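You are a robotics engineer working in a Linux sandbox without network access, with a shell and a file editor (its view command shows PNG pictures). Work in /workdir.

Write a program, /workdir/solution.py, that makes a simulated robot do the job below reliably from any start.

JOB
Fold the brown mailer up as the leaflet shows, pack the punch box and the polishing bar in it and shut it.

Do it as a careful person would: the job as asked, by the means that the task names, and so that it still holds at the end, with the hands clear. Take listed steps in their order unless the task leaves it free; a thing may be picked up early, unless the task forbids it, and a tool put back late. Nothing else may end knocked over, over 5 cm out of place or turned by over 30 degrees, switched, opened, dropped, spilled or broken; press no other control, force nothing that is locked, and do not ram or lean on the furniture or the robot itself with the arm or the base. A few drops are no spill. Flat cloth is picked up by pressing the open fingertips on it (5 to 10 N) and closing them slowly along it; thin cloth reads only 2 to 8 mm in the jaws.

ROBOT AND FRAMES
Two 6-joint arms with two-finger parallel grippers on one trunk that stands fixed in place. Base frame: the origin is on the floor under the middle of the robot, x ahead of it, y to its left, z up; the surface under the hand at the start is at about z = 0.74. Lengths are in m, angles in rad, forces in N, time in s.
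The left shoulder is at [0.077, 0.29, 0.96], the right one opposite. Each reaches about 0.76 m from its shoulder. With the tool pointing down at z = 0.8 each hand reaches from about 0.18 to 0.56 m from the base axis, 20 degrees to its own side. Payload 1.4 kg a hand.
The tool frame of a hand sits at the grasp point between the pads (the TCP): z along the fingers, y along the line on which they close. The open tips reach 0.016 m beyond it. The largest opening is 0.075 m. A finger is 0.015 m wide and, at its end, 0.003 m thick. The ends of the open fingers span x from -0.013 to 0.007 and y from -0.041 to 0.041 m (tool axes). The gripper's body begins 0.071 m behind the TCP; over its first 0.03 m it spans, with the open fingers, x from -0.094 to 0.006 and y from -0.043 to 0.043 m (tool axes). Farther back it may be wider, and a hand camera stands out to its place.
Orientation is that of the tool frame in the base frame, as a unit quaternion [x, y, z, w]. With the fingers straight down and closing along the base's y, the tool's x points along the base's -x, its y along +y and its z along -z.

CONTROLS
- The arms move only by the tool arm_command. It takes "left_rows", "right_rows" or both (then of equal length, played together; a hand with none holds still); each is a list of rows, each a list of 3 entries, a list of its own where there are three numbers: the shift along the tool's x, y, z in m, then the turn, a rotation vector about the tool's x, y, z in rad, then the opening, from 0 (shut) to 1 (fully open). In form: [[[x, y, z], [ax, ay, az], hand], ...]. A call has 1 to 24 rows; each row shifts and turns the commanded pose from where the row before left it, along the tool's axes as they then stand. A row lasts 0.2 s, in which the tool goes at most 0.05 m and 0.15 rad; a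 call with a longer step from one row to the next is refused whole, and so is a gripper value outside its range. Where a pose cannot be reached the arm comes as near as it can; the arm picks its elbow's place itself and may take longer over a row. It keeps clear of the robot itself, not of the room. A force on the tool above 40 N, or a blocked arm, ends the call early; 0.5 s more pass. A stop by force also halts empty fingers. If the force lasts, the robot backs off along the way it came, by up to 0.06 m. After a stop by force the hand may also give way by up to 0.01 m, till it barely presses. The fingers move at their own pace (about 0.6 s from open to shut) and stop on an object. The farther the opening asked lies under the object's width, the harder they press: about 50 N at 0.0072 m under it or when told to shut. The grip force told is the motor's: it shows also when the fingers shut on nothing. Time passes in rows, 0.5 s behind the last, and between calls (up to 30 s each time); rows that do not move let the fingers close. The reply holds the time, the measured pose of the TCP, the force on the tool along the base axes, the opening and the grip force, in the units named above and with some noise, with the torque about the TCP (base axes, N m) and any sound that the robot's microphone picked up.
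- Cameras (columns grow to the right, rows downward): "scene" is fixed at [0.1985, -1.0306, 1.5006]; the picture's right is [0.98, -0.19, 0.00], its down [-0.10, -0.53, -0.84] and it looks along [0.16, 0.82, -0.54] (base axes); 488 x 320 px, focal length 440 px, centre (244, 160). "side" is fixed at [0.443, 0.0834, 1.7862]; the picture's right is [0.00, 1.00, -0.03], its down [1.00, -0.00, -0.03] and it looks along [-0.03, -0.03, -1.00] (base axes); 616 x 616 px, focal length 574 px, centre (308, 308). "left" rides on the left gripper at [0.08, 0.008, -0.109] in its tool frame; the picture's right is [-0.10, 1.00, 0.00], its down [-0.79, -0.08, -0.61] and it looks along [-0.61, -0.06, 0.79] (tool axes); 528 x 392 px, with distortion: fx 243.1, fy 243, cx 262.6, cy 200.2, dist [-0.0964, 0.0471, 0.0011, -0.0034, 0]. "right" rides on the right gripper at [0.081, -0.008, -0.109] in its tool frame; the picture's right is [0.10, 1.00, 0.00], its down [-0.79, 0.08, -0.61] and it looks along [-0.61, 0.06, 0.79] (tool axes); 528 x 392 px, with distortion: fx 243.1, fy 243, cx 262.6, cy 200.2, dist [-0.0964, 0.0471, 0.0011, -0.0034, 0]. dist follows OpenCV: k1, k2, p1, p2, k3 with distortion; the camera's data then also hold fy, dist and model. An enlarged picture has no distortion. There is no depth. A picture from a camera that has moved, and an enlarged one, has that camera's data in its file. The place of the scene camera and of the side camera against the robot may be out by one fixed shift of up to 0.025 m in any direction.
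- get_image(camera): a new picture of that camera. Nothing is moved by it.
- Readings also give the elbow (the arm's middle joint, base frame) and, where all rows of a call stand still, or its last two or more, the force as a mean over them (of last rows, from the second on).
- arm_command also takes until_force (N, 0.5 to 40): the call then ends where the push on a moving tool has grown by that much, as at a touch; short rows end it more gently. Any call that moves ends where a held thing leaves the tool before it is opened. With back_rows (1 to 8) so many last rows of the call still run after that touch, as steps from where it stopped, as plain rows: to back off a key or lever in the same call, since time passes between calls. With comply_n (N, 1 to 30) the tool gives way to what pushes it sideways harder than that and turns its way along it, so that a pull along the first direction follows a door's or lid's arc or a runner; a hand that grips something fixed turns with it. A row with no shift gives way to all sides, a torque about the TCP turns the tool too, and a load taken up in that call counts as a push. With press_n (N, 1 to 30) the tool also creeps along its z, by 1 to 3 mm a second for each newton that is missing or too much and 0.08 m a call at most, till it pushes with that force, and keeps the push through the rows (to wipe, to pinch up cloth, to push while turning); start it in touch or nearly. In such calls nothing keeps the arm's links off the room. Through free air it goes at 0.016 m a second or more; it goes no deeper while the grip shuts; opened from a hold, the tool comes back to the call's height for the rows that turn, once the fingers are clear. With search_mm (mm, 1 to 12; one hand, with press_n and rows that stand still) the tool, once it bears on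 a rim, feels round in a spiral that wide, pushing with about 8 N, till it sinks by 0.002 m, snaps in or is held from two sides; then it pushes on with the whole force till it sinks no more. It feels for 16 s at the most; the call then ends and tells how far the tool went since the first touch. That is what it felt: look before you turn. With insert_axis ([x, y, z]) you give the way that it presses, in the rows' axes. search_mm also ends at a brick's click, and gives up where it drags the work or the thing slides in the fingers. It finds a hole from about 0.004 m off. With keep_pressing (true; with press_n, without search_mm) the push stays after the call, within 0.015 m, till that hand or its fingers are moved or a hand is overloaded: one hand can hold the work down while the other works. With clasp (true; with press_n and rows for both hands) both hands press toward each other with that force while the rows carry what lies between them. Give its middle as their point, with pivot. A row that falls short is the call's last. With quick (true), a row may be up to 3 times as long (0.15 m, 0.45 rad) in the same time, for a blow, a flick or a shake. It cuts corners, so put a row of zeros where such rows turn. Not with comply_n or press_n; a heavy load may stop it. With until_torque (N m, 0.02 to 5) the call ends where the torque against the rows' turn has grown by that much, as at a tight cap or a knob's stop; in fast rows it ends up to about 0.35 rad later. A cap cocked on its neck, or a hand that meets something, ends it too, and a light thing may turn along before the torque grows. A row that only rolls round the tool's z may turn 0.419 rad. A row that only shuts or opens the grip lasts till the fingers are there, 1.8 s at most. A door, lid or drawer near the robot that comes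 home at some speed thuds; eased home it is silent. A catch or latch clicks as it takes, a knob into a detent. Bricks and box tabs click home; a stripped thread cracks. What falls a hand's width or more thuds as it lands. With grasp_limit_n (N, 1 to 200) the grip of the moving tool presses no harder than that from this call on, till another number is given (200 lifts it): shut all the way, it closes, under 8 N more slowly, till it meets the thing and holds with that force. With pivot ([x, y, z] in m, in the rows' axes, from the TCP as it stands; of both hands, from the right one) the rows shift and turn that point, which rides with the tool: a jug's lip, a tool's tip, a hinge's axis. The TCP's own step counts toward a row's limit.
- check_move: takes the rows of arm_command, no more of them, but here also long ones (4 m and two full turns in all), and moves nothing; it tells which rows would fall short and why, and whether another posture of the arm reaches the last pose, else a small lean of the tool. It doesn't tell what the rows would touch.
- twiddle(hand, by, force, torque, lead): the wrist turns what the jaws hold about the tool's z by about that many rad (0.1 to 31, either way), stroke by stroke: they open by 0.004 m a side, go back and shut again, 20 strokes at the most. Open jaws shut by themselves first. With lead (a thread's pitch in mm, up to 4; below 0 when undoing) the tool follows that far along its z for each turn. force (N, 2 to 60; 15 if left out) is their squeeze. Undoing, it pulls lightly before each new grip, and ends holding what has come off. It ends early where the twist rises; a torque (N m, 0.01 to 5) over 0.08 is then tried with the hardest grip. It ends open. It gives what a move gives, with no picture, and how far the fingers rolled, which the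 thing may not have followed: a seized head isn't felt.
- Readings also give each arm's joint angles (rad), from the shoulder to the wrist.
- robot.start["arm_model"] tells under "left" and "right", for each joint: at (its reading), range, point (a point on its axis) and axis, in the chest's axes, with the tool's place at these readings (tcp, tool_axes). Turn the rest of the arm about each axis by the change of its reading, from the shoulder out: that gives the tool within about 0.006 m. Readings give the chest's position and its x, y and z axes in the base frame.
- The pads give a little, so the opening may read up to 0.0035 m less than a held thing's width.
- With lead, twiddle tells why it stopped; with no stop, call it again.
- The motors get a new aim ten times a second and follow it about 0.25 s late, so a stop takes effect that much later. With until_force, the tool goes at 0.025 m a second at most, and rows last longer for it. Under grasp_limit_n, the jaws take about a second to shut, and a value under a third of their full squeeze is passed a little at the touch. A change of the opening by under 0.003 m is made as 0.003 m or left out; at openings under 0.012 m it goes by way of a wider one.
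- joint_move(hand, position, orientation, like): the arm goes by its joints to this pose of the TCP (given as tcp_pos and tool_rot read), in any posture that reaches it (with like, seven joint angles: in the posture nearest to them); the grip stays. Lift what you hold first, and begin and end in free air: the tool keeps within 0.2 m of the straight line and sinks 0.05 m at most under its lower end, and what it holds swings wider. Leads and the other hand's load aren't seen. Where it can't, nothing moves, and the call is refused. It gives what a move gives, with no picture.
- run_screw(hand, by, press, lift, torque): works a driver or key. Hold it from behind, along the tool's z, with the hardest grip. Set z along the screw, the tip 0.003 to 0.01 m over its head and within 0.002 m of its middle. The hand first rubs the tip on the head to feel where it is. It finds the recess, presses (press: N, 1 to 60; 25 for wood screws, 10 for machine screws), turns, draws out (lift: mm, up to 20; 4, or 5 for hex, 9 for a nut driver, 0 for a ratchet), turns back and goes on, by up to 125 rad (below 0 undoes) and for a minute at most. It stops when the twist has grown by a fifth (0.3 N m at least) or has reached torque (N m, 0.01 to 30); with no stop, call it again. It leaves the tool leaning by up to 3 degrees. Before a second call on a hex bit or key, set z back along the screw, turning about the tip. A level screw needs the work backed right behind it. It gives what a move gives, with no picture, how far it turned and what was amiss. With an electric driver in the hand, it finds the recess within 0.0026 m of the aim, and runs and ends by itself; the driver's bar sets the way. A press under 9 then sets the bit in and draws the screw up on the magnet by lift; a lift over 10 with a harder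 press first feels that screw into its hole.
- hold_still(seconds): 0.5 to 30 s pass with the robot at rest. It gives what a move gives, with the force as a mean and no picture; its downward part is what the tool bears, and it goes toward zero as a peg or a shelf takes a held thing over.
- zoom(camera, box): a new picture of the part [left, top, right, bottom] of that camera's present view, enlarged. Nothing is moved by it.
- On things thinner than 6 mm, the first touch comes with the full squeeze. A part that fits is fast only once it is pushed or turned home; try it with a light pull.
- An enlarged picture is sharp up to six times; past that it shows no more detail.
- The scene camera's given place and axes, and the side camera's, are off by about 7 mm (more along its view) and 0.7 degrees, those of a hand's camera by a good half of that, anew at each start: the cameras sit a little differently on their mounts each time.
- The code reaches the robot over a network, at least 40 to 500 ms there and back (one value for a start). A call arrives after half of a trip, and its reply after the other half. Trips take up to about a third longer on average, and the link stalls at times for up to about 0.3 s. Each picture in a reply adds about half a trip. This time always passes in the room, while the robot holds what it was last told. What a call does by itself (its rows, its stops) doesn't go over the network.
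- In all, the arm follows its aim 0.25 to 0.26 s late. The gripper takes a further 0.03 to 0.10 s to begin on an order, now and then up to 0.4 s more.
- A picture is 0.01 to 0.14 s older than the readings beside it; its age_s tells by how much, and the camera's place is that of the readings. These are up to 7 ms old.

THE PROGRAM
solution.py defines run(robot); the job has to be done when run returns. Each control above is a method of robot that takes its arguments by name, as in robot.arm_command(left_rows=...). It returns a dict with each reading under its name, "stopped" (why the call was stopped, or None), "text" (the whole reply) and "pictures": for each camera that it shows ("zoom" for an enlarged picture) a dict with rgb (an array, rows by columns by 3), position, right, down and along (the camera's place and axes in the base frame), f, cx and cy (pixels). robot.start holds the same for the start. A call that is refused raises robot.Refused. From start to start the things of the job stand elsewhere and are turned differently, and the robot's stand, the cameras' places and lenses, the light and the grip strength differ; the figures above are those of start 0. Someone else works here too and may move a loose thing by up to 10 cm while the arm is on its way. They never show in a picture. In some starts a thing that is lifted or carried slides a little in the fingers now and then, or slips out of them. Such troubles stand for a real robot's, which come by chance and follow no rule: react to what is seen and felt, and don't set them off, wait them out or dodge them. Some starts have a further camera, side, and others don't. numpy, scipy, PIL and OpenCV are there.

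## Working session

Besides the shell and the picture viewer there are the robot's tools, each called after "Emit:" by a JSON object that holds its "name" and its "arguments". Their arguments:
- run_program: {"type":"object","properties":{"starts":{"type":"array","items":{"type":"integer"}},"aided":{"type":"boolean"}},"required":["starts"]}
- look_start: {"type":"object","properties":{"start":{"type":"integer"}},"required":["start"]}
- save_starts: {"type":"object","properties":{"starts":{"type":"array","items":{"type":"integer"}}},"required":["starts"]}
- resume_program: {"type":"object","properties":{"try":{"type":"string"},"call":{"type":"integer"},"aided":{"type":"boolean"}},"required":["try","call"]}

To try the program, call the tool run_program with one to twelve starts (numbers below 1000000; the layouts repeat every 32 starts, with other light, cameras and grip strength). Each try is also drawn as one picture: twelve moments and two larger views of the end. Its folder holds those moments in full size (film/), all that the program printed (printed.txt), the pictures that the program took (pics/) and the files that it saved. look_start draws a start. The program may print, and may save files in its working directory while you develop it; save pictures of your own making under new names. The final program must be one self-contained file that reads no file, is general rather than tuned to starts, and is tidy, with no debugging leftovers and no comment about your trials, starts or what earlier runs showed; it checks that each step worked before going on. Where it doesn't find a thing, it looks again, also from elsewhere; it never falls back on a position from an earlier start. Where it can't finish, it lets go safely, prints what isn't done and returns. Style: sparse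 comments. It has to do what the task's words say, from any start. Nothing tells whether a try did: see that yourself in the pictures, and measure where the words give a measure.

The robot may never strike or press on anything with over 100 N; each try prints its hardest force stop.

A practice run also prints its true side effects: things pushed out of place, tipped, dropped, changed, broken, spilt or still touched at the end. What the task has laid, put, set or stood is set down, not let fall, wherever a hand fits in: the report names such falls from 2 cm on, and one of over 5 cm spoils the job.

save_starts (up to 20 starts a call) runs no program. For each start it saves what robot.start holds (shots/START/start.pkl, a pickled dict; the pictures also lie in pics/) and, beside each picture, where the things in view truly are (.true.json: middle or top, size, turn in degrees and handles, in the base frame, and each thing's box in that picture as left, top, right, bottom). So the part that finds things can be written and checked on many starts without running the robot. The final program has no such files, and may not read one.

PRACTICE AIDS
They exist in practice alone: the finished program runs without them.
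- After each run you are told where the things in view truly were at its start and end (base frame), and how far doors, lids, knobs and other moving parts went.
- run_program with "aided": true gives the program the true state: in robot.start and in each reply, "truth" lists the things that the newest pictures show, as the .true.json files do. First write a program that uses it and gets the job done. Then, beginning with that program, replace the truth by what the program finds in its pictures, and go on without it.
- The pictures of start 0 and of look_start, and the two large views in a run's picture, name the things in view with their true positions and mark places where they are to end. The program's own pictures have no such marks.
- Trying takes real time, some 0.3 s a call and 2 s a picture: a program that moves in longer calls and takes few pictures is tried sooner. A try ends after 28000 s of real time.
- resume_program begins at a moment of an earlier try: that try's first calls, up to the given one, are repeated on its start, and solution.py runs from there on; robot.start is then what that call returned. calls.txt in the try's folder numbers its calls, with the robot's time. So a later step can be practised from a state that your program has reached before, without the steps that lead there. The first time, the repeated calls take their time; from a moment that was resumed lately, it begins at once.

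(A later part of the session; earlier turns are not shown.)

```bash
cd /workdir; cat src/d_vision.py
```

```text
# ---------------------------------------------------------------- seeing

CELL = .004
PLAN = np.stack([*np.meshgrid(np.arange(0, .9, CELL), np.arange(-.62, .62, CELL), indexing='ij')], -1)
PLAN = np.dstack([PLAN, np.full(PLAN.shape[:2], TABLE)])


class View:
    """A picture with its camera. doubt tells how far that camera may be out (m, rad)."""

    def __init__(self, picture):
        self.rgb = picture['rgb'].astype('f4')
        self.size = vec(*self.rgb.shape[1::-1])
        self.eye = vec(*picture['position'])
        self.axes = Rotation.from_matrix(np.stack([picture[key] for key in ('right', 'down', 'along')], 1)).as_matrix()
        self.focal = vec(picture['f'], picture.get('fy', picture['f']))
        self.centre = vec(picture['cx'], picture['cy']) - .5
        self.distortion = picture.get('dist', np.zeros(5))
        self.doubt, self.balls = (0, 0), np.zeros((0, 4))
        self.agreed = self.share = 0

    def blind(self, balls):
        """Notes the balls of the arms that can stand in this camera's way, slightly grown."""
        balls = np.c_[(balls[:, :3] - self.eye) @ self.axes, balls[:, 3] + .004]
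        self.balls = balls[norm(balls[:, :3]) > balls[:, 3] + .035]

    def pixel(self, local):
        k1, k2, p1, p2, _ = self.distortion
        x, y = (local[..., k] / np.maximum(local[..., 2], 1e-3) for k in (0, 1))
        r = np.minimum(x * x + y * y, 4)
        gain = 1 + k1 * r + k2 * r * r
        return self.centre + self.focal * np.stack([x * gain + 2 * p1 * x * y + p2 * (r + 2 * x * x),
                                                    y * gain + p1 * (r + 2 * y * y) + 2 * p2 * x * y], -1)

    def project(self, points):
        return self.pixel((points - self.eye) @ self.axes)

    def shows(self, points):
        local = (points.reshape(-1, 3) - self.eye) @ self.axes
        pixels = self.pixel(local)
        shown = ((pixels > 2) & (pixels < self.size - 3)).all(1)
        shown[shown] = ~shaded(ZERO, local[shown], self.balls)
        return shown.reshape(points.shape[:-1])

    def nudge(self, twist):
        self.eye, self.axes = self.eye + twist[:3], rot(twist[3:]) @ self.axes

    def table_colour(self, points):
        """The colour at those of the table's points that are least brown, or None if too few are in view."""
        colours = sample(self.rgb, self.project(points[None]))[0][self.shows(points)]
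        colours = colours[colours.min(1) > 25]
        if len(colours) < 40:
            return None
        warmth = colours[:, 0] / colours[:, 2]
        return np.median(colours[warmth <= np.percentile(warmth, 30) * 1.05], 0)

    def balance(self, table):
        """Scales the colours so that the table is grey 1; the card then stands out as red less blue."""
        self.rgb = self.rgb / table
        red, blue = self.rgb[..., 0], self.rgb[..., 2]
        self.warmth = red - blue
        self.card = np.clip((self.warmth / (red + blue + .15) - .13) / .06, -1, 1)


def sample(image, pixels):
    pixels = np.clip(pixels, -9, 9999).astype('f4')
    return cv2.remap(image, pixels[..., 0], pixels[..., 1], cv2.INTER_LINEAR, borderMode=cv2.BORDER_REPLICATE)


def blank_templates(size=135):
    for yaw in range(-180, 180, 5):
        shape = np.zeros((size, size), 'u1')
        for outline in OUTLINE:
            cells = outline @ about(UP, yaw)[:2, :2].T / CELL + size // 2
            cv2.fillPoly(shape, [np.round(cells[:, ::-1] * 16).astype('i4')], 1, shift=4)
        ring = cv2.dilate(shape, cv2.getStructuringElement(cv2.MORPH_ELLIPSE, (19, 19))) - shape
        yield yaw, (shape / shape.sum() - ring / ring.sum()).astype('f4') / 2


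BLANK_TEMPLATES = list(blank_templates())


def find_blank(views, near=None):
    """Rough pose of the flat blank, anywhere or near a given one, and how well it fits (1 at best)."""
    seen = sum(view.shows(PLAN) for view in views)
    card = sum(sample(view.card, view.project(PLAN)) * view.shows(PLAN) for view in views) / np.maximum(seen, 1)
    padded, best = np.pad(card.astype('f4'), len(BLANK_TEMPLATES[0][1]) // 2), (-1, None)
    middle, span = ((.45, 0), (.25, .36)) if near is None else (near[:2], (.07, .07))
    allowed = (np.abs(PLAN[..., :2] - middle) < span).all(-1).astype('u1')
    for yaw, template in BLANK_TEMPLATES:
        if near is None or abs(wrap(yaw - near[2])) < 13:
            _, score, _, (column, row) = cv2.minMaxLoc(cv2.matchTemplate(padded, template, cv2.TM_CCORR), allowed)
            if score > best[0]:
                best = score, vec(*PLAN[row, column, :2], yaw)
    return best[1], best[0]


def shown_edges(view, mailer, chosen=slice(None)):
    """Cut edges at which the card gives way to something less brown: panel, place, outward and along directions."""
    panel = EDGE_PANEL[chosen]
    axes = mailer.axes[panel]
    points = mailer.origins[panel] + np.einsum('nij,nj->ni', axes, EDGE_POINT[chosen])
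    out, normal = np.einsum('nij,nj->ni', axes, EDGE_OUT[chosen]), axes[:, :, 2]
    ray = unit(view.eye - points)
    facing, cut = (ray * normal).sum(1), (ray * out).sum(1)
    points = points + normal * (np.sign(facing) * HALF_CARD)[:, None]
    keep = (np.abs(facing) > .12) & view.shows(points)
    covered, backed = mailer.sight(view.eye, points[keep] + out[keep] * .002, panel[keep])
    keep[keep] = ~covered & (~backed | (cut[keep] > .3))
    return panel[keep], points[keep], out[keep], np.cross(normal, out)[keep]


def measure_edges(view, points, out, along, reach):
    """For each edge point: the direction in which the picture places it, the offset found (m) and its contrast."""
    across = unit(np.cross(view.eye - points, along))
    across *= np.sign((across * out).sum(1))[:, None]
    grain = norm(view.eye - points) / view.focal[0]
    step = np.maximum(reach / 10, grain / 2)[:, None]
    offsets = step * np.arange(-13, 14)
    lines = points[:, None] + across[:, None] * offsets[..., None]
    profile = sum(sample(view.warmth, view.project(lines + along[:, None] * k)) for k in (-.0017, 0, .0017)) / 3
    fall = (profile[:, :-4] + profile[:, 1:-3] - profile[:, 3:-1] - profile[:, 4:]) / 2
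    rows = np.arange(len(points))
    peak = 1 + np.argmax((fall * np.exp(-.5 * (np.arange(-11, 12) / 8) ** 2))[:, 1:-1], 1)
    before, top, after = (fall[rows, peak + k] for k in (-1, 0, 1))
    fine = np.clip((after - before) / np.maximum(2 * (2 * top - before - after), 1e-6), -.5, .5)
    return across, (peak - 11 + fine) * step[:, 0], top, np.maximum(reach / 5, grain * .6)


def fit_edges(views, mailer, doubt, reaches):
    """Fits the mailer, within the doubt of each of its numbers, and the cameras to the edges in the pictures.

    Returns the mailer and, for each panel, how many edge points were in view and how many were found in place.
    """
    scale = np.r_[doubt, np.ravel([np.repeat(view.doubt, 3) for view in views])]
    first, moved = mailer.state, np.zeros(len(scale))
    for reach in reaches:
        pivots = mailer.origins + np.einsum('nij,nj->ni', mailer.axes, HINGE_POINT)
        spins = np.einsum('nij,nj->ni', mailer.axes, np.vstack([UP, HINGE_AXIS[1:]])) * np.radians(1)
        blocks = []
        for k, view in enumerate(views):
            panel, points, out, along = shown_edges(view, mailer)
            if not len(panel):
                continue
            across, offset, contrast, noise = measure_edges(view, points, out, along, reach)
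            slope = np.zeros((len(panel), len(scale)))
            slope[:, :2] = across[:, :2]
            slope[:, 2:19] = (np.cross(spins, points[:, None] - pivots) * across[:, None]).sum(-1) * CARRIED.T[panel]
            slope[:, 19 + 6 * k:25 + 6 * k] = -np.hstack([across, np.cross(points - view.eye, across)])
            blocks.append((slope / noise[:, None], offset / noise, contrast > .1, panel, np.full(len(panel), k)))
        if not blocks:
            return mailer, np.zeros((2, len(NAMES)))
        slope, offset, found, panel, source = (np.concatenate(part) for part in zip(*blocks))
        scaled, change = slope * scale, np.zeros(len(scale))
        for width in (3, 2, 1.5, 1, 1):
            weight = .3 * found / (1 + ((offset - scaled @ change) / width) ** 2) ** 2
            change = np.linalg.solve(np.eye(len(scale)) + (scaled.T * weight) @ scaled, scaled.T @ (weight * offset) - moved)
        moved += change
        mailer = Mailer(first + (moved * scale)[:19], mailer.side)
        for k, view in enumerate(views):
            view.nudge((change * scale)[19 + 6 * k:25 + 6 * k])
    placed = found & (np.abs(offset - scaled @ change) < 1.5)
    for k, view in enumerate(views):
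        part = slope[:, 19 + 6 * k:25 + 6 * k]
        view.information, view.agreed = (part.T * weight) @ part, (placed & (source == k)).sum()
        view.share = view.agreed / max(1, (source == k).sum())
    return mailer, np.array([np.bincount(panel, counted, len(NAMES)) for counted in (None, placed)])


def register(view, pose):
    """Finds where the camera of a view is, given the pose of the flat blank. Tells whether that worked."""
    seen, _ = find_blank([view], pose)
    carry(view, seen, pose)
    fit_edges([view], flat_blank(pose), np.zeros(19), (.024, .016, .012, .008, .005, .003, .003))
    return view.agreed > 70 and view.share > .6


def carried(eye, axes, start, end):
    turn = about(UP, end[2] - start[2])
    return vec(*end[:2], 0) + turn @ (eye - vec(*start[:2], 0)), turn @ axes


def carry(view, start, end):
    view.eye, view.axes = carried(view.eye, view.axes, start, end)


def fingertips(errors=np.zeros(18)):
    return [vec(*[(x, sign * (OPEN / 2 + y), z) for x, z, thick in ((7, 16, 2.6), (-4, 16, 2.6), (7, -8, 6), (-25, -8, 6))
                  for y in (0, thick)]) / 1e3 - errors[12:15] for sign in (-1, 1)]


def find_fingertips(hand, view):
    """Pixels of the two open fingertips in a hand's own picture; NaN where one does not stand out."""
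    bright = cv2.resize(view.rgb.max(2), None, fx=4, fy=4, interpolation=cv2.INTER_LINEAR)
    place, turn = CAMERA_MOUNT[hand.side]
    found, kernel = [], np.ones((13, 13), 'u1')
    for corners in fingertips():
        pixels = view.pixel((corners - place) @ turn)
        u, v = np.round((pixels[0] + .5) * 4).astype(int)
        shape = np.zeros((104, 120), 'u1')
        outline = np.round(((pixels + .5) * 4 - .5 - (u - 60, v - 24)) * 16).astype('i4')
        cv2.fillConvexPoly(shape, cv2.convexHull(outline), 1, shift=4)
        inner, outer = shape - cv2.erode(shape, kernel), cv2.dilate(shape, kernel) - shape
        window = bright[v - 124:v + 180, u - 160:u + 160]
        window = np.clip((window - np.percentile(window, 4) - .15) / .85, 0, 1).astype('f4')
        match = cv2.matchTemplate(window, (outer / outer.sum() - inner / inner.sum()).astype('f4'), cv2.TM_CCORR)
        _, score, _, at = cv2.minMaxLoc(match)
        found.append(pixels[0] + (vec(*at) - 100) / 4 if score > .4 else vec(np.nan, np.nan))
    return np.array(found)


ERROR_DOUBT = np.r_[np.radians([1, 1, 1.5, 2, 2, 3]), [.004] * 3, np.radians([1] * 3), [.006] * 3, np.radians([.5] * 3)]


def solve_errors(hands, shots, pose):
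    """Arm errors and the blank's pose that explain registered hand views; also each view's misfit."""
    floor = np.diag(np.r_[[.0004] * 3, np.radians([.12] * 3)] ** 2)
    whiten = [np.linalg.inv(np.linalg.cholesky(np.linalg.inv(view.information + np.eye(6)) + floor)) for _, _, view in shots]
    tips = [np.nanmedian([view.tips for owner, _, view in shots if owner is hand], 0) for hand in hands]

    def misfit(x):
        errors = dict(zip(hands, x[3:].reshape(2, 18) * ERROR_DOUBT))
        out = []
        for (hand, q, view), white in zip(shots, whiten):
            eye, axes = carried(*hand.camera(q, errors[hand]), pose + x[:3] * (.01, .01, 1), pose)
            out.append(white @ np.r_[eye - view.eye, rotvec(axes @ view.axes.T)])
        for hand, seen in zip(hands, tips):
            place, turn = CAMERA_MOUNT[hand.side]
            lens = next(view for owner, _, view in shots if owner is hand)
            local = (np.array(fingertips(errors[hand]))[:, 0] - place) @ rot(errors[hand][15:]) @ turn
            out.append(np.nan_to_num(lens.pixel(local) - seen).ravel() / .4)
        return np.concatenate(out + [x[3:] / 3, x[:3] / 10]) * np.r_[[1] * (6 * len(shots) + 8), [3] * 39]

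    result = least_squares(misfit, np.zeros(39), loss='soft_l1', f_scale=2, xtol=1e-5, ftol=1e-6)
    misfits = np.sqrt((result.fun[:6 * len(shots)].reshape(-1, 6) ** 2).mean(1))
    return result.x[3:].reshape(2, 18) * ERROR_DOUBT, pose + result.x[:3] * (.01, .01, 1), misfits


def find_table_edge(views, mailer):
    """x of the table's near edge: the line along y at which all views change from something else to grey."""
    x, y = np.meshgrid(np.arange(.15, .47, .002), np.arange(-.36, .34, .008), indexing='ij')
    points = np.stack([x, y, np.full(x.shape, TABLE)], -1)
    bare = box_distance(points, mailer.boxes()) > .015
    total, count = np.zeros((2, len(x) - 4))
    for view in views:
        colour, shown = sample(view.rgb, view.project(points)), view.shows(points) & bare
        unlike = np.minimum(np.abs(colour[..., 0] - colour[..., 2]) / colour.sum(-1).clip(.1) * 12, 1) + (colour.max(-1) < .5)
        both = shown[:-4] & shown[4:]
        total += ((unlike[:-4] - unlike[4:]) * both).sum(1)
        count += both.sum(1)
    return x[2 + np.argmax(total / (count + 30)), 0]
```

```bash
cd /workdir; cat src/e_rig.py; cat dev/x_cal.py
```

```text
# ---------------------------------------------------------------- the robot

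FIXTURES = [upright_box((-1, -2, 0), (2, 2, TABLE)),
            upright_box((-.2, -.34, .8), (.185, .34, .875)),
            upright_box((-.2, -.06, .8), (.06, .06, 2)),
            upright_box((0, .49, 0), (2, 2, .85)),
            upright_box((0, -2, 0), (2, -.5, .8))]
JOINT_LEVER = vec(.45, .45, .3, .25, .22, .15)
MARGIN = .016


class Stopped(Trouble):
    """The robot ended a move early."""


class Rig:
    """Moves the two arms round what is known to be in the way, and takes pictures."""

    def __init__(self, robot):
        self.robot = robot
        self.hands = self.left, self.right = Hand('left', 1, robot.start), Hand('right', -1, robot.start)
        self.lenses = {name: View(picture) for name, picture in robot.start['pictures'].items()}
        self.fixed = [name for name in self.lenses if name not in ('left', 'right')]
        self.greys, self.items = {}, {}
        self.mailer = self.edge = None
        self.random = np.random.default_rng(0)

    def other(self, hand):
        return self.right if hand is self.left else self.left

    def go(self, **options):
        """Plays the queued rows of both hands together. Tells whether something clicked."""
        moving = [hand for hand in self.hands if hand.rows]
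        count = max([len(hand.rows) for hand in moving], default=0)
        goals = [hand.rows + hand.rows[-1:] * (count - len(hand.rows)) for hand in moving]
        rows, clicked = {hand.name + '_rows': [] for hand in moving}, False
        for step in zip(*goals):
            moves = [(tcp - hand.command[0], rotvec(hand.command[1].T @ axes)) for hand, (tcp, axes, _) in zip(moving, step)]
            parts = int(max(max(norm(shift) / .049, norm(turn) / .148) for shift, turn in moves)) + 1
            for hand, (shift, turn), (tcp, axes, way) in zip(moving, moves, step):
                for k in range(parts):
                    local = shift @ hand.command[1] @ rot(turn * k / parts) / parts
                    rows[hand.name + '_rows'].append([local.tolist(), (turn / parts).tolist(), min(1., way.gap / OPEN)])
                hand.command = tcp, axes
        for hand in moving:
            hand.rows = []
        for start in range(0, max(map(len, rows.values()), default=0), 24):
            reply = self.robot.arm_command(**{key: part[start:start + 24] for key, part in rows.items()}, **options)
            clicked |= self.take(reply)
        return clicked

    def take(self, reply):
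        for hand in self.hands:
            hand.read(reply)
        reason = reply['stopped'] or next((str(text) for key, text in reply.items() if 'out of reach' in key), None)
        if reason:
            meant = [hand.way for hand in self.hands]
            for hand in self.hands:
                hand.restart(hand.way.gap)
            raise Stopped(reason, meant)
        return 'click' in str(reply.get('heard'))

    def wait(self, seconds):
        self.go()
        self.take(self.robot.hold_still(seconds=seconds))

    def obstacles(self):
        slant = about(LEFT, 25)
        leaflet = slant, vec(max(.62, (self.edge or 0) + .33), 0, TABLE) + slant[:, 0] * .5, vec(.5, 2, 2)
        return FIXTURES + [leaflet] + list(self.items.values()) + (self.mailer.boxes() if self.mailer else [])

    def clearance(self, hand, balls):
        """How far each ball of this arm is from the room's things and from the other arm."""
        other = self.other(hand)
        others = other.balls(other.q)
        apart = cdist(balls[..., :3].reshape(-1, 3), others[:, :3]) - others[:, 3]
        return np.minimum(box_distance(balls[..., :3], self.obstacles()), apart.min(1).reshape(balls.shape[:-1])) - balls[..., 3]

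    def route(self, hand, goal, gap):
        """Postures that lead to the goal: the shortest free way through a map that is checked only where needed."""
        ends = hand.balls(np.array([hand.q, goal]), gap)
        given = self.clearance(hand, ends) - .003

        def free(a, b, margin):
            balls = hand.balls(np.linspace(a, b, int(np.abs(b - a) @ JOINT_LEVER / .025) + 3), gap)
            eased = given[:, None] + .25 * norm(balls[..., :3] - ends[:, None, :, :3])
            return (self.clearance(hand, balls) >= np.minimum(margin, eased.min(0))).all()

        if free(hand.q, goal, MARGIN):
            return [goal]
        nodes = [hand.q, goal, hand.posture(vec(.33, .3 * hand.side, .97), hand.aim(50, 15))]
        for tip, axes in zip(*hand.tool(np.array(nodes[:2]))):
            for way in (UP, -axes[:, 2], LEFT * hand.side, unit(UP + LEFT * hand.side)):
                nodes += [hand.posture(tip + way * length, axes) for length in (.04, .1)]
        for margin, more in ((MARGIN, 30), (MARGIN * .7, 50), (MARGIN * .4, 80)):
            for blend in self.random.dirichlet((1, 1, .5), more):
                nodes.append(blend @ np.array(nodes[:3]) + self.random.normal(0, .07, 6) / JOINT_LEVER * .7)
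            nodes = nodes[:2] + [q for q in nodes[2:] if joint_room(q) > .03 and free(q, q, margin)]
            cost = cdist(*[np.array(nodes) * JOINT_LEVER] * 2) + .02
            checked = set()
            for _ in range(400):
                before = dijkstra(cost, indices=1, return_predecessors=True)[1]
                if before[0] < 0:
                    break
                path = [0]
                while path[-1] != 1:
                    path.append(before[path[-1]])
                for a, b in zip(path, path[1:]):
                    if (a, b) not in checked and not free(nodes[a], nodes[b], margin):
                        cost[a, b] = cost[b, a] = np.inf
                        break
                    checked.add((a, b))
                else:
                    return [nodes[k] for k in path[1:]]
        raise Trouble(f'the {hand.name} arm finds no free way')

    def travel(self, hand, way):
        """Queues a free way to a waypoint; the fingers take their new gap toward its end."""
        goal, gap = hand.posture(way.tip, way.axes), hand.way.gap if way.gap is None else way.gap
        if joint_room(goal) < 0:
            raise Trouble(f'the {hand.name} arm cannot reach')
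        start = len(hand.rows)
        for q in self.route(hand, goal, max(gap, hand.way.gap)):
            hand.swing(q, hand.way.gap)
        for _, _, passed in hand.rows[start:][-4:]:
            passed.gap = gap

    def picture(self, camera, points=None):
        """A view from a camera, enlarged round the given points, with the camera where it is known to be."""
        hand = {hand.name: hand for hand in self.hands}.get(camera)
        lens = self.lenses[camera]
        if hand:
            lens.eye, lens.axes = hand.camera(hand.measured)
        if points is not None:
            pixels = lens.project(points)
            low, high = pixels.min(0).clip(0, lens.size), pixels.max(0).clip(0, lens.size)
            half = lens.size * max(((high - low) / lens.size).max(), 1 / 6) / 2
            corner = ((low + high) / 2 - half).clip(0, lens.size - 2 * half)
        if points is None or half[0] > lens.size[0] * .42:
            view = View(self.robot.get_image(camera=camera)['pictures'][camera])
        else:
            view = View(self.robot.zoom(camera=camera, box=np.r_[corner, corner + 2 * half].astype(int).tolist())['pictures']['zoom'])
        if hand:
            place, turn = CAMERA_MOUNT[hand.side]
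            view.q = inverse(hand.side, view.eye - view.axes @ turn.T @ place, view.axes @ turn.T)
            view.eye, view.axes = hand.camera(view.q)
        else:
            view.eye, view.axes = lens.eye, lens.axes
        view.doubt = (.0007, .002) if hand else (.0005, .0003)
        view.blind(np.vstack([each.balls(each.measured, each.opening) for each in self.hands]))
        bare = PLAN[::3, ::3].reshape(-1, 3)
        bare = bare[(np.abs(bare[:, 1]) < .36) & (bare[:, 0] > (self.edge or .4) + .02) & (bare[:, 0] < .63)]
        if self.mailer:
            bare = bare[(box_distance(bare, self.mailer.boxes()) > .025) & ~self.mailer.sight(view.eye, bare, -1)[0]]
        if (grey := view.table_colour(bare)) is not None:
            self.greys[camera] = grey
        view.balance(self.greys.get(camera, np.full(3, 128, 'f4')))
        return view

    def viewpoints(self, hand, target, count, distances, leans):
        """Random free postures from which the hand's camera looks at the target, past its fingers."""
        place = CAMERA_MOUNT[hand.side][0]
        found = []
        for _ in range(count * 40):
            axes = hand.aim(self.random.uniform(-10, 110), self.random.uniform(*leans), self.random.uniform(-60, 110))
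            eye = target - axes @ vec(-sin(20), 0, cos(20)) * self.random.uniform(*distances)
            q = hand.posture(eye - axes @ (place - TCP_TO_TIP), axes)
            if joint_room(q) > .1 and self.clearance(hand, hand.balls(q, OPEN)).min() > .03:
                found.append(q)
                if len(found) == count:
                    break
        return found

    def visit(self, hand, q):
        self.travel(hand, Way(*hand.tool(q), OPEN))
        hand.pause(1)
        self.go()

    def retire(self, *hands):
        for hand in hands:
            self.travel(hand, Way(vec(.27, .42 * hand.side, .96), hand.aim(20, 5), OPEN))
        self.go()


import pickle,time
def run(robot):
    r=Rig(robot); t0=time.process_time(); log=[]
    class Spy:
        def __getattr__(s,k):
            def f(**a):
                x=getattr(robot,k)(**a)
                if x.get('pictures'): log.append(dict(k=k,a=a,pics=x['pictures'],truth=x.get('truth'),q={h.name:(h.measured,h.opening) for h in r.hands}))
                return x
            return f
    r.robot=Spy()
    try:
        r.retire(*r.hands)
        views=[r.picture(c) for c in r.fixed]; pose,score=find_blank(views); r.mailer=flat_blank(pose); print('blank',pose,round(score,2))
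        for c in r.fixed: r.picture(c,r.mailer.corners()+r.random.normal(0,.02,(len(r.mailer.corners()),3)))
        for h in r.hands:
            Q=r.viewpoints(h,r.mailer.at(0,50,0),80,(.25,.36),(0,55)); ch=[h.q]
            for _ in range(12): ch.append(max(Q,key=lambda q:norm(np.array(ch)-q).min()))
            ch=ch[1:]
            while ch:
                q=ch.pop(int(np.argmin(np.abs(np.array(ch)-h.q).max(1)))); r.visit(h,q); r.picture(h.name)
            r.retire(h)
        r.picture('scene')
    finally:
        pickle.dump(dict(log=log,start=robot.start),open('log.pkl','wb')); print('cpu',round(time.process_time()-t0,1))
```

```bash
cd /workdir; cat dev/steps.py
```

```text
EDGE=.30
def park(b,*hs):
    b.play(**{h:b.swing(h,A(.33,.3*SIDE[h],.95),aim(h,50,15),0) for h in hs or SIDE})
def look(b,h,tag='look'):
    park(b); b.pic('side'); show(b,tag); return seen(b,h)
def rise(b,h,z=.06): return b.line(h,W(F=Z3),W(b.nom[h][0]+UP*z),f=4)
def hold(b,h,p,R,F=Z3,g=0,push=13):
    p=p-corner(R,UP,g)+UP*HALF
    return b.swing(h,p+UP*.09,R,g)+b.line(h,p+UP*.015)+b.line(h,W(p),W(F=F-UP*push),v=.006,f=4)
def drag(b,goal):
    for _ in range(8):
        B=seen(b,R_); turn=(goal[2]-B.pose[2]+180)%360-180; c=B.P(0,20,0); off=B.to(goal).P(0,20,0)-c
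        if abs(turn)<7 and np.linalg.norm(off)<.015: break
        turn=np.clip(turn*1.7+np.clip(turn*2,-12,12),-80,80); off=off*min(1.5,.1/np.linalg.norm(off))
        R={h:aim(h,45,25) for h in SIDE}; at=lambda h,t:c+off*t+Rz(turn*(t-.5))@A(0,.085*SIDE[h],0)
        b.play(**{h:hold(b,h,at(h,0),R[h],push=5) for h in SIDE})
        b.play(**{h:b.line(h,*[W(at(h,t)-corner(R[h],UP)+UP*HALF,F=-5*UP+2.2*unit(at(h,t)-at(h,t-.01)),a=dict(pose=goal)) for t in np.linspace(0,1,16)[1:]]) for h in SIDE})
        show(b,'drag',L,R_); b.play(**{h:rise(b,h,.02) for h in SIDE})
def nick(b,B):
    h=B.h; o=OTHER[h]; N=9
    b.run(o,hold(b,o,B.P(0,85,0),aim(o,90,30,90),F=B.D(0,4,0),g=0,push=17))
    R=aim(h,90,4,90); P=lambda a,d=0:B.to(lid=a).P(0,249.5+d,-1,'tuck')+B.D(0,.003,0)
    b.run(h,b.swing(h,P(0,6)+UP*.06,R)+b.line(h,P(0,6)+UP*.012)+b.line(h,P(0,6)-UP*.002,W(P(0,-8)-UP*.001),W(P(0),F=B.D(0,-N,-2.5)),v=.004)); show(b,'edge',h,o)
    for aa in((2,5,8,12),(16,20,25),(30,36),(42,48)):
        b.go(h,*[W(P(a),F=B.to(lid=a).D(0,-N,min(1.6,a*.08),'lid'),a=dict(lid=a)) for a in aa],v=.008); show(b,f'lift{aa[-1]}',h)
    b.go(h,W(P(35),F=B.D(0,-3,0)),W(P(25,10),F=Z3,a=dict(lid=15)),P(25,30)); b.run(o,rise(b,o))
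def back_off(b,h,d,g=None,up=0):
    p,R,_=b.nom[h]; return b.line(h,W(F=Z3,g=g),W(),W(),W(p-R[:,2]*d+UP*up),f=3.5)
def enter(b,h,w,g,d=.05,way=None,up=.06):
    p=w.p-(w.R[:,2] if way is None else way)*d
    return b.swing(h,p+UP*up,w.R,g)+b.line(h,p)+b.line(h,W(w.p,a=w.a),v=.015)
def shut(b,h): return b.line(h,W(g=0),W(),W(),W(),W())
def raise_front(b,B):
    h=B.h; o=OTHER[h]; R=aim(h,70,30)
    b.run(h,b.swing(h,B.P(0,150,0)+UP*.09,R,0)+b.line(h,B.P(0,150,20,'lid'))+b.line(h,B.P(0,150,4),W(F=-6*UP),v=.006)); show(b,'rock',h)
    G=lambda a,**k:B.to(front=a,lift=k.pop('lift',0)).grip('front',30,-72,110,1,**k)
    b.run(o,enter(b,o,G(30,lift=19),.8,.06,B.D(0,1,0))); show(b,'in',o)
    b.run(o,shut(b,o)); show(b,'shut',o); b.run(h,rise(b,h)); show(b,'free',o)
    b.go(o,G(40,lift=8),*[G(a,F=-5*UP) for a in(50,60,70,80,90,100)],v=.01); show(b,'up',o); b.wait(2)
    b.go(o,*[G(a,F=-2*UP) for a in(90,80,70,58)]); show(b,'rest',o); b.run(o,back_off(b,o,.06,.3))
def mix(p,q,t): return tuple(A(*p)+(A(*q)-A(*p))*t)
def over_front(b,B,x):
    h=B.h; o=OTHER[h]; m=-B.m; y0=90-90*m; a0=B['front']
    G=lambda a,pose=None,**k:B.to(pose,front=a).grip('front',30,-72,100,1,**k)
    b.run(o,enter(b,o,G(a0),.4)); b.run(o,shut(b,o)); show(b,'shut',o)
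    p1=(x,-.1*m,y0+20*m); p2=(x,.04*m,y0-27*m)
    b.go(o,*[G(a0+(90-a0)*t,mix(B.pose,p1,t),F=-3*UP) for t in np.linspace(0,1,8)[1:]],v=.02); show(b,'slid',o)
    b.go(o,*[G(a,p1,F=-6*UP) for a in(100,110,120,128,134,138)],v=.01); show(b,'over',o); b.wait(7); show(b,'waited',o)
    b.go(o,*[G(a,p1,F=-2*UP) for a in(125,110,95,80)]); show(b,'rest',o)
    b.go(o,*[G(80,mix(p1,p2,t),F=-1*UP) for t in np.linspace(0,1,10)[1:]],v=.02); show(b,'carried',o); b.run(o,back_off(b,o,.06,.3))
def raise_back(b,B):
    h=B.h; o=OTHER[h]
    if b.n<48: b.run(o,hold(b,o,B.to(h=o).P(130,0,0),aim(o,90,55,60),push=11))
    G=lambda a,lid=8,**k:B.to(back=a,lid=lid,tuck=0,pose=k.pop('pose',None),lift=k.pop('lift',0)).grip('tuck',-10,215,-140,-1,**k)
    w=G(22); w.p=B.P(-10,215,0,'tuck'); w.a=None
    if b.n<48: b.run(h,enter(b,h,w,.6,.06,B.D(-.5,-.87,0,'tuck'))); show(b,'in',h); b.run(h,shut(b,h)); show(b,'shut',h)
    F=lambda a,f:B.to(back=a).D(0,0,f,'back')
    if b.n<48: b.go(h,*[G(a,l,F=F(a,1.8)) for a,l in((18,14),(25,16),(35,18),(45,18),(55,18),(65,18),(75,16),(85,16),(95,14),(105,14),(115,12),(122,12))]); show(b,'up',h,o)
    b.go(h,W(F=A(0,0,-3.5)+B.D(0,-1,0))); b.run(o,back_off(b,o,.05)+b.swing(o,A(.33,.3*SIDE[o],.95),aim(o,50,15),0)); show(b,'alone',h)
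    for aa in(((128,10),(134,8)),((140,6),(144,4))): b.go(h,*[G(a,l,F=-4.5*UP+B.D(0,-.5,0)) for a,l in aa]); show(b,'over',h)
    b.wait(7); show(b,'waited',h)
    b.go(h,*[G(a,12,F=-UP*(a-82)/16) for a in(130,115,100,90,84)]); show(b,'rest',h); p1=(.44,0,-90)
    b.go(h,*[G(84,12,pose=mix(B.pose,p1,t)) for t in np.linspace(0,1,10)[1:]],v=.015); show(b,'turned',h); b.run(h,back_off(b,h,.06,.4))
def ear(b,B,s):
    h=B.h; o=OTHER[h]; k='fear' if s<0 else 'bear'
    def K(a,F=0):
        C=B.to(**{k:a}); n=C.D(0,0,-1,k); R=aim(h,np.interp(a,(0,90,150),(65,60,72) if s<0 else (80,60,58)),52,np.interp(a,(90,140),(90,102)))
        return W(C.P(np.interp(a,(60,140),(109,105)),s*np.interp(a,(90,146),(66,66) if s<0 else (63,56)),-1.5,k)-corner(R,n),R,0,-F*n,C.hint())
    w=K(-22); w.a=None; b.run(h,enter(b,h,w,0,.04,B.D(-1,0,-.3)))
    for aa in((-5,8,20,35),(50,65,80,95),(110,125,137,146)):
        b.go(h,*[K(a,np.interp(a,(0,17),(0,2.7))) for a in aa],v=.008); show(b,k,h)
    b.wait(4); b.go(h,*[K(a,np.interp(a,(85,150),(0,2.7))) for a in(135,120,105,90,75)],v=.015); b.go(h,b.nom[h][0]+B.D(.045,0,.03)); show(b,'out')
def steady(b,B,o,push=7,turn=None,d=122,v=-80):
    a=max(85,B["front"]); C=B.to(h=o); G=lambda a,pose=None,**k:C.to(pose,front=a).grip('front',38,v,d,1,**k)
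    goal=B.pose if turn is None else (.44,0,-90-SIDE[o]*turn)
    b.run(o,enter(b,o,G(B['front']),.4)+shut(b,o)+b.line(o,*[G(a,mix(B.pose,goal,t),F=-UP) for t in(.25,.5,.75,1) if turn is not None],G(a,goal,F=-push*UP),v=.015)); return B.to(goal,front=a)
def ears(b,B):
    h=B.h; o=OTHER[h]; a0=B['front']; B=steady(b,B,o); show(b,'steady',o)
    for s in(-1,1): ear(b,B,s)
    b.go(o,B.to(fear=90,bear=90).to(h=o,front=a0).grip('front',38,-80,122,1,F=-UP))
    b.play(**{o:back_off(b,o,.07,.3),h:rise(b,h,.08)})
def posture(B,lean,tilt):
    """Jaws across the side wall; the tool leans in from the side and away from the robot."""
    z0=B.D(-sin(lean),0,-cos(lean)); v=B.D(0,1,0); z=z0*cos(tilt)+v*sin(tilt); x=z0*sin(tilt)-v*cos(tilt)
    return np.stack([x,np.cross(z,x),z],1)
def lid_grip(B,o,back,lid,F=None,rock=0,pose=None): return B.to(pose,h=o,back=back,lid=lid,rock=-rock,lift=95*sin(rock)).grip('lid',56,150,212,-1,F=F)
def take_lid(b,B,o,turn):
    a0,l0=B['back'],B['lid']; goal=(.44,0,-90-SIDE[o]*turn)
    b.run(o,enter(b,o,lid_grip(B,o,a0,l0),.45,.08,up=.03)+shut(b,o)); show(b,'lid',o)
    b.go(o,*[lid_grip(B,o,a0,l0,Z3,pose=mix(B.pose,goal,t)) for t in(.25,.5,.75,1)],v=.015); return B.to(goal)
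def upright(b,B,o):
    l0=B['lid']; v=B.D(0,1,0); S=lambda *a:lid_grip(B,o,*a)
    return b.line(o,S(88,l0+7,-UP),S(92,l0+5,-4*UP),W(F=-11*UP-v),S(92,6,-11*UP-1.8*v),S(92,-3,-11*UP-2.5*v),v=.008)
def side(b,B):
    h=B.h; o=OTHER[h]; B=take_lid(b,B,o,-4); S=lambda rock:lid_grip(B0,o,B0['back'],B0['lid'],Z3,rock); B0=B; v0=22
    B=B.to(back=90,lid=0)
    def K(a,r,v,lean,tilt,gap,F):
        C=B.to(outer=a[0],top=a[1],inner=a[2]); n=C.D(0,0,-1,'inner'); R=posture(B,lean,tilt); y=B.D(-cos(lean),0,sin(lean))
        p=C.P(144.2+r,v,-1.5,'inner')-R[:,0]*(.0015-.0055*np.clip(R[:,0]@n/.08,-1,1))-y*(gap/2e3+.003*(y@n<0))
        return W(p,R,gap/75,-F*n,C.hint())
    b.go(o,S(8),S(16)); show(b,'tilt',o)
    w=W(B.P(190,v0*1.1,6),posture(B,55,0)); b.run(h,enter(b,h,w,0,.03,B.D(-1,0,0))); show(b,'under',h)
    b.play(**{h:b.line(h,K((12,1,1),44,v0,55,0,0,1),v=.008),o:b.line(o,S(8),S(0))}); b.run(o,upright(b,B0,o)); show(b,'down',h,o)
    b.go(h,*[K((a,5,4),38,v*v0,l,t,0,1.7) for a,v,l,t in((25,.8,55,4),(40,.6,55,10),(55,.4,52,16),(70,.2,48,21),(88,0,45,25))],v=.015); show(b,'up',h,o)
    if seen(b,h)['outer']<80 and not DRY: raise RuntimeError('not up')
    b.go(h,*[K((90,8,6),38,0,l,27,g,2) for l,g in((44,10),(43,20),(42,30),(41,40),(40,50),(40,60))]); show(b,'open',h)
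    b.go(h,*[K((92,t,i),36,0,l,t_,g,3.5) for t,i,l,g,t_ in((25,10,40,62,29),(45,12,38,64,32),(65,14,35,66,35),(80,16,32,66,38))],v=.012); show(b,'over',h,o)
    b.go(h,*[K((91,t,i),36,0,l,t_,g,3.5) for t,i,g,l,t_ in((88,22,56,24,39),(90,35,47,16,39),(90,48,38,10,39))],v=.012); show(b,'down',h,o); return B
def seat(b,B):
    h=B.h; R=posture(B,0,36); K=lambda g,z,F=0,o=None:W(B.P(79.5-g/2,0,z),R,o,F*B.D(0,.28,-1),B.to(outer=90,top=90,inner=90).hint())
    def S(t): N=seen(b,h); show(b,t,h); print('   ',N['outer'],N['top'],N['inner'],b.r[h+'_finger_force'],b.r[h+'_opening'])
    if b.n!=114:
        b.go(h,K(33,29,2,33/75),K(25,25,1,25/75),W()); S('near')
        soft(b,b.run,h,b.line(h,K(20,23,0,0),K(12,22,0),*[W()]*6),grasp_limit_n=32); S('squeezed')
    for gap in(8.3,7.6,7):
        b.run(h,b.line(h,K(10,22,0,.27),W(),W(),K(10,17),W()),grasp_limit_n=200); S('open')
        soft(b,b.run,h,b.line(h,W(g=gap/75),*[W()]*4)); S('light')
        r=b.run(h,b.line(h,K(10,14,24),W(),W(),f=4)); S('pushed'); b.run(h,b.line(h,W(F=Z3),f=4))
        if 'click' in r.get('heard',''): break
    b.go(h,W(g=.4),W(),W(),W()); S('open'); b.run(h,back_off(b,h,.07))
def lock(b,B):
    h=B.h; R=posture(B,0,34); p=B.P(72,-6,61)-corner(R,UP)
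    b.run(h,b.swing(h,p+UP*.03,R,0)+b.line(h,p+UP*.012)+b.line(h,p,v=.006)+b.line(h,W(F=B.D(0,6,-25)),W(),f=4)); show(b,'press',h); b.run(h,b.line(h,W(F=Z3),f=4)+rise(b,h,.04)); show(b,'locked')
def drop_lid(b,B,o):
    goal=(.44,0,-90); b.go(o,lid_grip(B,o,90,8,-3*UP),*[lid_grip(B,o,90,10,Z3,pose=mix(B.pose,goal,t)) for t in np.linspace(0,1,7)[1:]],v=.015); b.run(o,back_off(b,o,.08,.45))
def unsteady(b,B,o): b.run(o,back_off(b,o,.07,.3))
def room(h,p,R):
    q=true_ik(h,CAL[h],p-R@TIP,R)
    return -1 if q is None else min(np.min(q-QLO),np.min(QHI-q),q[2]-BEND-.15)
def present(b,B,goal=None):
    park(b,B.h); o=OTHER[B.h]; goal=goal or(.42,.04*SIDE[o],-90-SIDE[o]*19); l0=B['lid'] or 8
    b.go(o,lid_grip(B,o,89,l0,-UP),*[lid_grip(B,o,89,l0,-UP,pose=mix(B.pose,goal,t)) for t in np.linspace(0,1,7)[1:]],v=.015); B=B.to(goal,back=89,lid=0); v=B.D(0,1,0)
    b.go(o,W(F=-11*UP-v),lid_grip(B,o,92,-3,-11*UP-2.5*v),v=.008); show(b,'present',o); return B
def pack(b,B,name,z):
    h=B.h; t=b.truth[name]; c=A(*t['centre'][:2],TABLE); best=None; m=-B.m
    for flip,lean,tilt in itertools.product((0,180),(20,28,35),(0,-6,6,-12,12)):
        R=Rz(t['yaw']+flip)@Rx(tilt)@Ry(-lean)@DOWN; p=c+UP*(.007+.018*abs(sin(tilt))*.5)+R[:,2]*A(1,1,0)*.006
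        sc=min(.3,room(h,p,R),room(h,p+UP*.07,R))-abs(tilt+6*m)*.006-abs(lean-35)*.006
        if best is None or sc>best[0]: best=sc,p,R,lean,tilt
    sc,p,R,lean,tilt=best; print(name,round(sc,2),lean,tilt)
    b.run(h,b.swing(h,p+UP*.1,R,.85)+b.line(h,p+UP*.03)+b.line(h,p,v=.012)); b.run(h,shut(b,h),grasp_limit_n=30); print('held',b.r[h+'_opening'],b.r[h+'_finger_force'])
    def Q(v,up,tilt): R=Rz(B.pose[2]+90+3*m)@Ry(-tilt)@aim(h,90,35); return W(B.P(0,v,z+8.5+up)+B.D(-.0035,0,0),R)
    w=Q(-60,110-z,14); b.run(h,b.line(h,p+UP*.11)+b.swing(h,w.p+B.D(.13,-.02,.02),w.R)+b.line(h,w.p)+b.line(h,Q(-10,85-z,14),Q(3,55-z,12),v=.015)); show(b,'over',h); print(b.truth[name])
    b.run(h,b.line(h,Q(5,14,8),v=.01)+b.line(h,Q(5,0,6.5),W(F=-3*UP),W(),v=.005)); show(b,'down',h)
    b.run(h,b.line(h,W(F=Z3,g=.58),W(),W())+b.line(h,Q(5,14,8),Q(3,55-z,12),Q(-10,85-z,14),Q(-60,110-z,14),v=.015),grasp_limit_n=200); b.pic(h); show(b,'out',h); print(b.truth[name])
def jaws_along(B,lean,tilt):
    """Jaws across the lid's creases; the tool leans in from the side and away from the robot."""
    y=B.D(0,cos(tilt),sin(tilt)); n=B.D(0,sin(tilt),-cos(tilt)); w=B.D(1,0,0); z=n*cos(lean)-w*sin(lean); x=n*sin(lean)+w*cos(lean)
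    return np.stack([x,np.cross(z,x),z],1),y
def sweep(b,B,k,K,a,end,r,F,most):
    """Pushes a flap round its crease; the push follows what the flap turns out to need."""
    h=B.h; side=0; last=a
    def frame(a): C=B.to(**{k:a}); return C.D(0,0,1,k),C.D(*((0,1,0) if k=='tuck' else (1,0,0)),k)
    for _ in range(16):
        goal=min(end,max(a+17,28)); ws=[]
        for x in np.linspace(last,goal,2+int(abs(goal-last)/9))[1:]:
            w=K(x); t,rho=frame(x); w.F=F*t*np.interp(x,(0,17,32,60),(0,1,1,.68))+side*rho; ws.append(w)
        b.braced(h,*ws,v=.01); last=goal; J=b.Jt(h,ik(h,*b.pose(h))); C=(J/KP)@J.T; e=b.tip(h)[0]-b.nom[h][0]
        a=goal+np.degrees(np.arctan2(e@t,r+e@rho)); print(f'  {k} {goal:.0f} {a:.0f} true {seen(b,h)[k]:.0f} er{e@rho*1e3:.0f} F{F:.1f} {side:.1f}')
        if a>end-5: return F*.68
        F=np.clip(F-np.clip(.7*(e@t)/(t@C@t),-1.2,1.5),.5,most); side=np.clip(.7*side-.35*(e@rho)/(rho@C@rho),-1,1)
    raise RuntimeError('stuck')
def tuck(b,B):
    h=B.h; G=lambda t,v=230,**k:B.to(tuck=t).grip('tuck',18,v,-135,-1,**k); w=G(B['tuck']); p=w.p-w.R[:,2]*.065
    b.run(h,b.line(h,b.nom[h][0]+UP*.05)+b.swing(h,p+B.D(.06,-.02,0),w.R,.4)+b.line(h,p)+b.line(h,w.p,v=.015)+shut(b,h)); show(b,'shut',h)
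    b.go(h,*[G(t) for t in(15,30,45,60,72)],v=.012); show(b,'bent',h,OTHER[h]); R=b.nom[h][1]; n=B.to(tuck=72).D(0,0,1,'tuck')
    def K(a,gap=32,F=0):
        C=B.to(tuck=a); return W(C.P(20,236,-1.5,'tuck')+n*gap/2e3,R,gap/75,F*C.D(0,0,1,'tuck'),C.hint())
    b.go(h,K(72,16,1.5),K(70,32,2),W(),v=.006); show(b,'open',h)
    sweep(b,B,'tuck',K,70,124,.036,6.2,9); b.wait(2); show(b,'waited',h)
    b.go(h,K(105,32,2),K(85,32,1),K(60,32),v=.012); show(b,'eased',h)
    b.go(h,G(66,220,g=.4),v=.008); b.run(h,shut(b,h)); show(b,'held',h); return B.to(tuck=66)
def wing(b,B):
    h=B.h; y=B.D(0,0,1,'lid'); z=B.D(-sin(72),-cos(72),0,'lid'); x=B.D(cos(72),-sin(72),0,'lid'); R=np.stack([x,np.cross(z,x),z],1)
    def K(a,gap=None,F=0):
        C=B.to(wing=a); n=C.D(0,0,-1,'wing'); gap=np.interp(a,(30,90),(0,44)) if gap is None else gap
        p=C.P(98,np.interp(a,(100,150),(158,150)),-1.5,'wing')-x*(.0015-.0055*np.clip(x@n/.08,-1,1))-y*(gap/2e3+.003*(y@n<0))
        return W(p,R,gap/75,-F*n,C.hint())
    w=K(-22); w.a=None; b.run(h,enter(b,h,w,0,.04,B.D(-1,0,.3))); F=sweep(b,B,'wing',K,-22,105,.031,3.3,6)
    b.braced(h,K(118,39,F*.7),K(130,33,F*.3),K(142,26),K(152,20),K(163,14),v=.01); show(b,'squeezed',h)
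    b.wait(3); b.go(h,*[K(a,g) for a,g in((140,30),(120,40),(100,46),(75,46))],v=.015); b.go(h,b.nom[h][0]+B.D(.06,0,.01)); show(b,'out')
def take_tuck(b,B):
    h=B.h; C=B; w=C.grip('tuck',10,216,-105,-1); low=w
    b.run(h,b.swing(h,A(.33,.3*SIDE[h],.95),aim(h,50,15),.55)+b.swing(h,low.p-w.R[:,2]*.045+B.D(.15,0,.03),w.R,.55)+b.line(h,low.p-w.R[:,2]*.045)+b.line(h,low.p,v=.015)+b.line(h,W(w.p,g=0,a=w.a),W(),W(),W(),W())); show(b,'tuck held',h); return C
def vee(B,l,t,tilt,F,gap=None,r=32,lid=None,out=0,lean=50):
    C=B.to(lid=l,tuck=t); R,y=jaws_along(B,lean,tilt); p=C.P(25,198+r,-1.5-out,'tuck')
    if gap is None: m=C.D(0,0,-1,'lid'); gap=(C.P(0,198,-1.5,'lid')-p)@m/(y@m)*1e3
    if lid: p=C.P(25,198-lid,-1.5,'lid')-y*gap/1e3
    return W(p+y*gap/2e3-R[:,0]*.007,R,gap/75,B.D(0,-F[1],-F[0]),C.hint())
def close_lid(b,B):
    h=B.h; l0=B['lid']; t0=B['tuck']; V=lambda *a,**k:vee(B,*a,**k)
    s=V(l0,t0,l0-25,(0,0),62,39,out=14); b.run(h,b.swing(h,s.p+B.D(.06,-.01,.04),s.R,s.g)+b.line(h,s.p+B.D(.02,0,.02),s.p))
    b.go(h,V(l0,t0,l0-25,(0,0),62,39),V(l0+6,t0+12,l0-23,(1.2,0),58,38),V(l0+12,95,l0-21,(2,0),52,37),v=.006); show(b,'pushed',h)
    b.go(h,V(l0+14,104,l0-19,(2.3,0),r=36),V(l0+15,112,l0-17,(2.3,0),r=35),V(l0+17,119,l0-13,(2.3,0),r=34),W(),v=.006); show(b,'vee',h)
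    b.go(h,V(40,119,12,(2.8,.4)),v=.008); show(b,'vee',h)
    b.go(h,V(48,119,20,(2.8,.3)),V(56,119,26,(2.8,.2)),v=.006); show(b,'vee',h)
    b.go(h,V(62,119,28,(3,.2)),V(68,119,28,(3.5,.2)),v=.006); show(b,'in',h)
    b.go(h,W(g=.7),W(),W(),W(F=Z3),v=.006); show(b,'let go',h); b.go(h,b.nom[h][0]+B.D(.02,0,.07)); show(b,'off',h)
    R=aim(h,60,25); P=lambda l:B.to(lid=l).P(5,180,-1.5,'lid')-corner(R,UP)
    b.run(h,b.swing(h,P(60)+UP*.02,R,0)+b.line(h,P(65),W(P(75),F=-2*UP),W(P(91),F=-4*UP),W(F=-9*UP),v=.006)); show(b,'down',h); b.wait(20); b.run(h,rise(b,h)); show(b,'free'); b.wait(10); show(b,'later')
```

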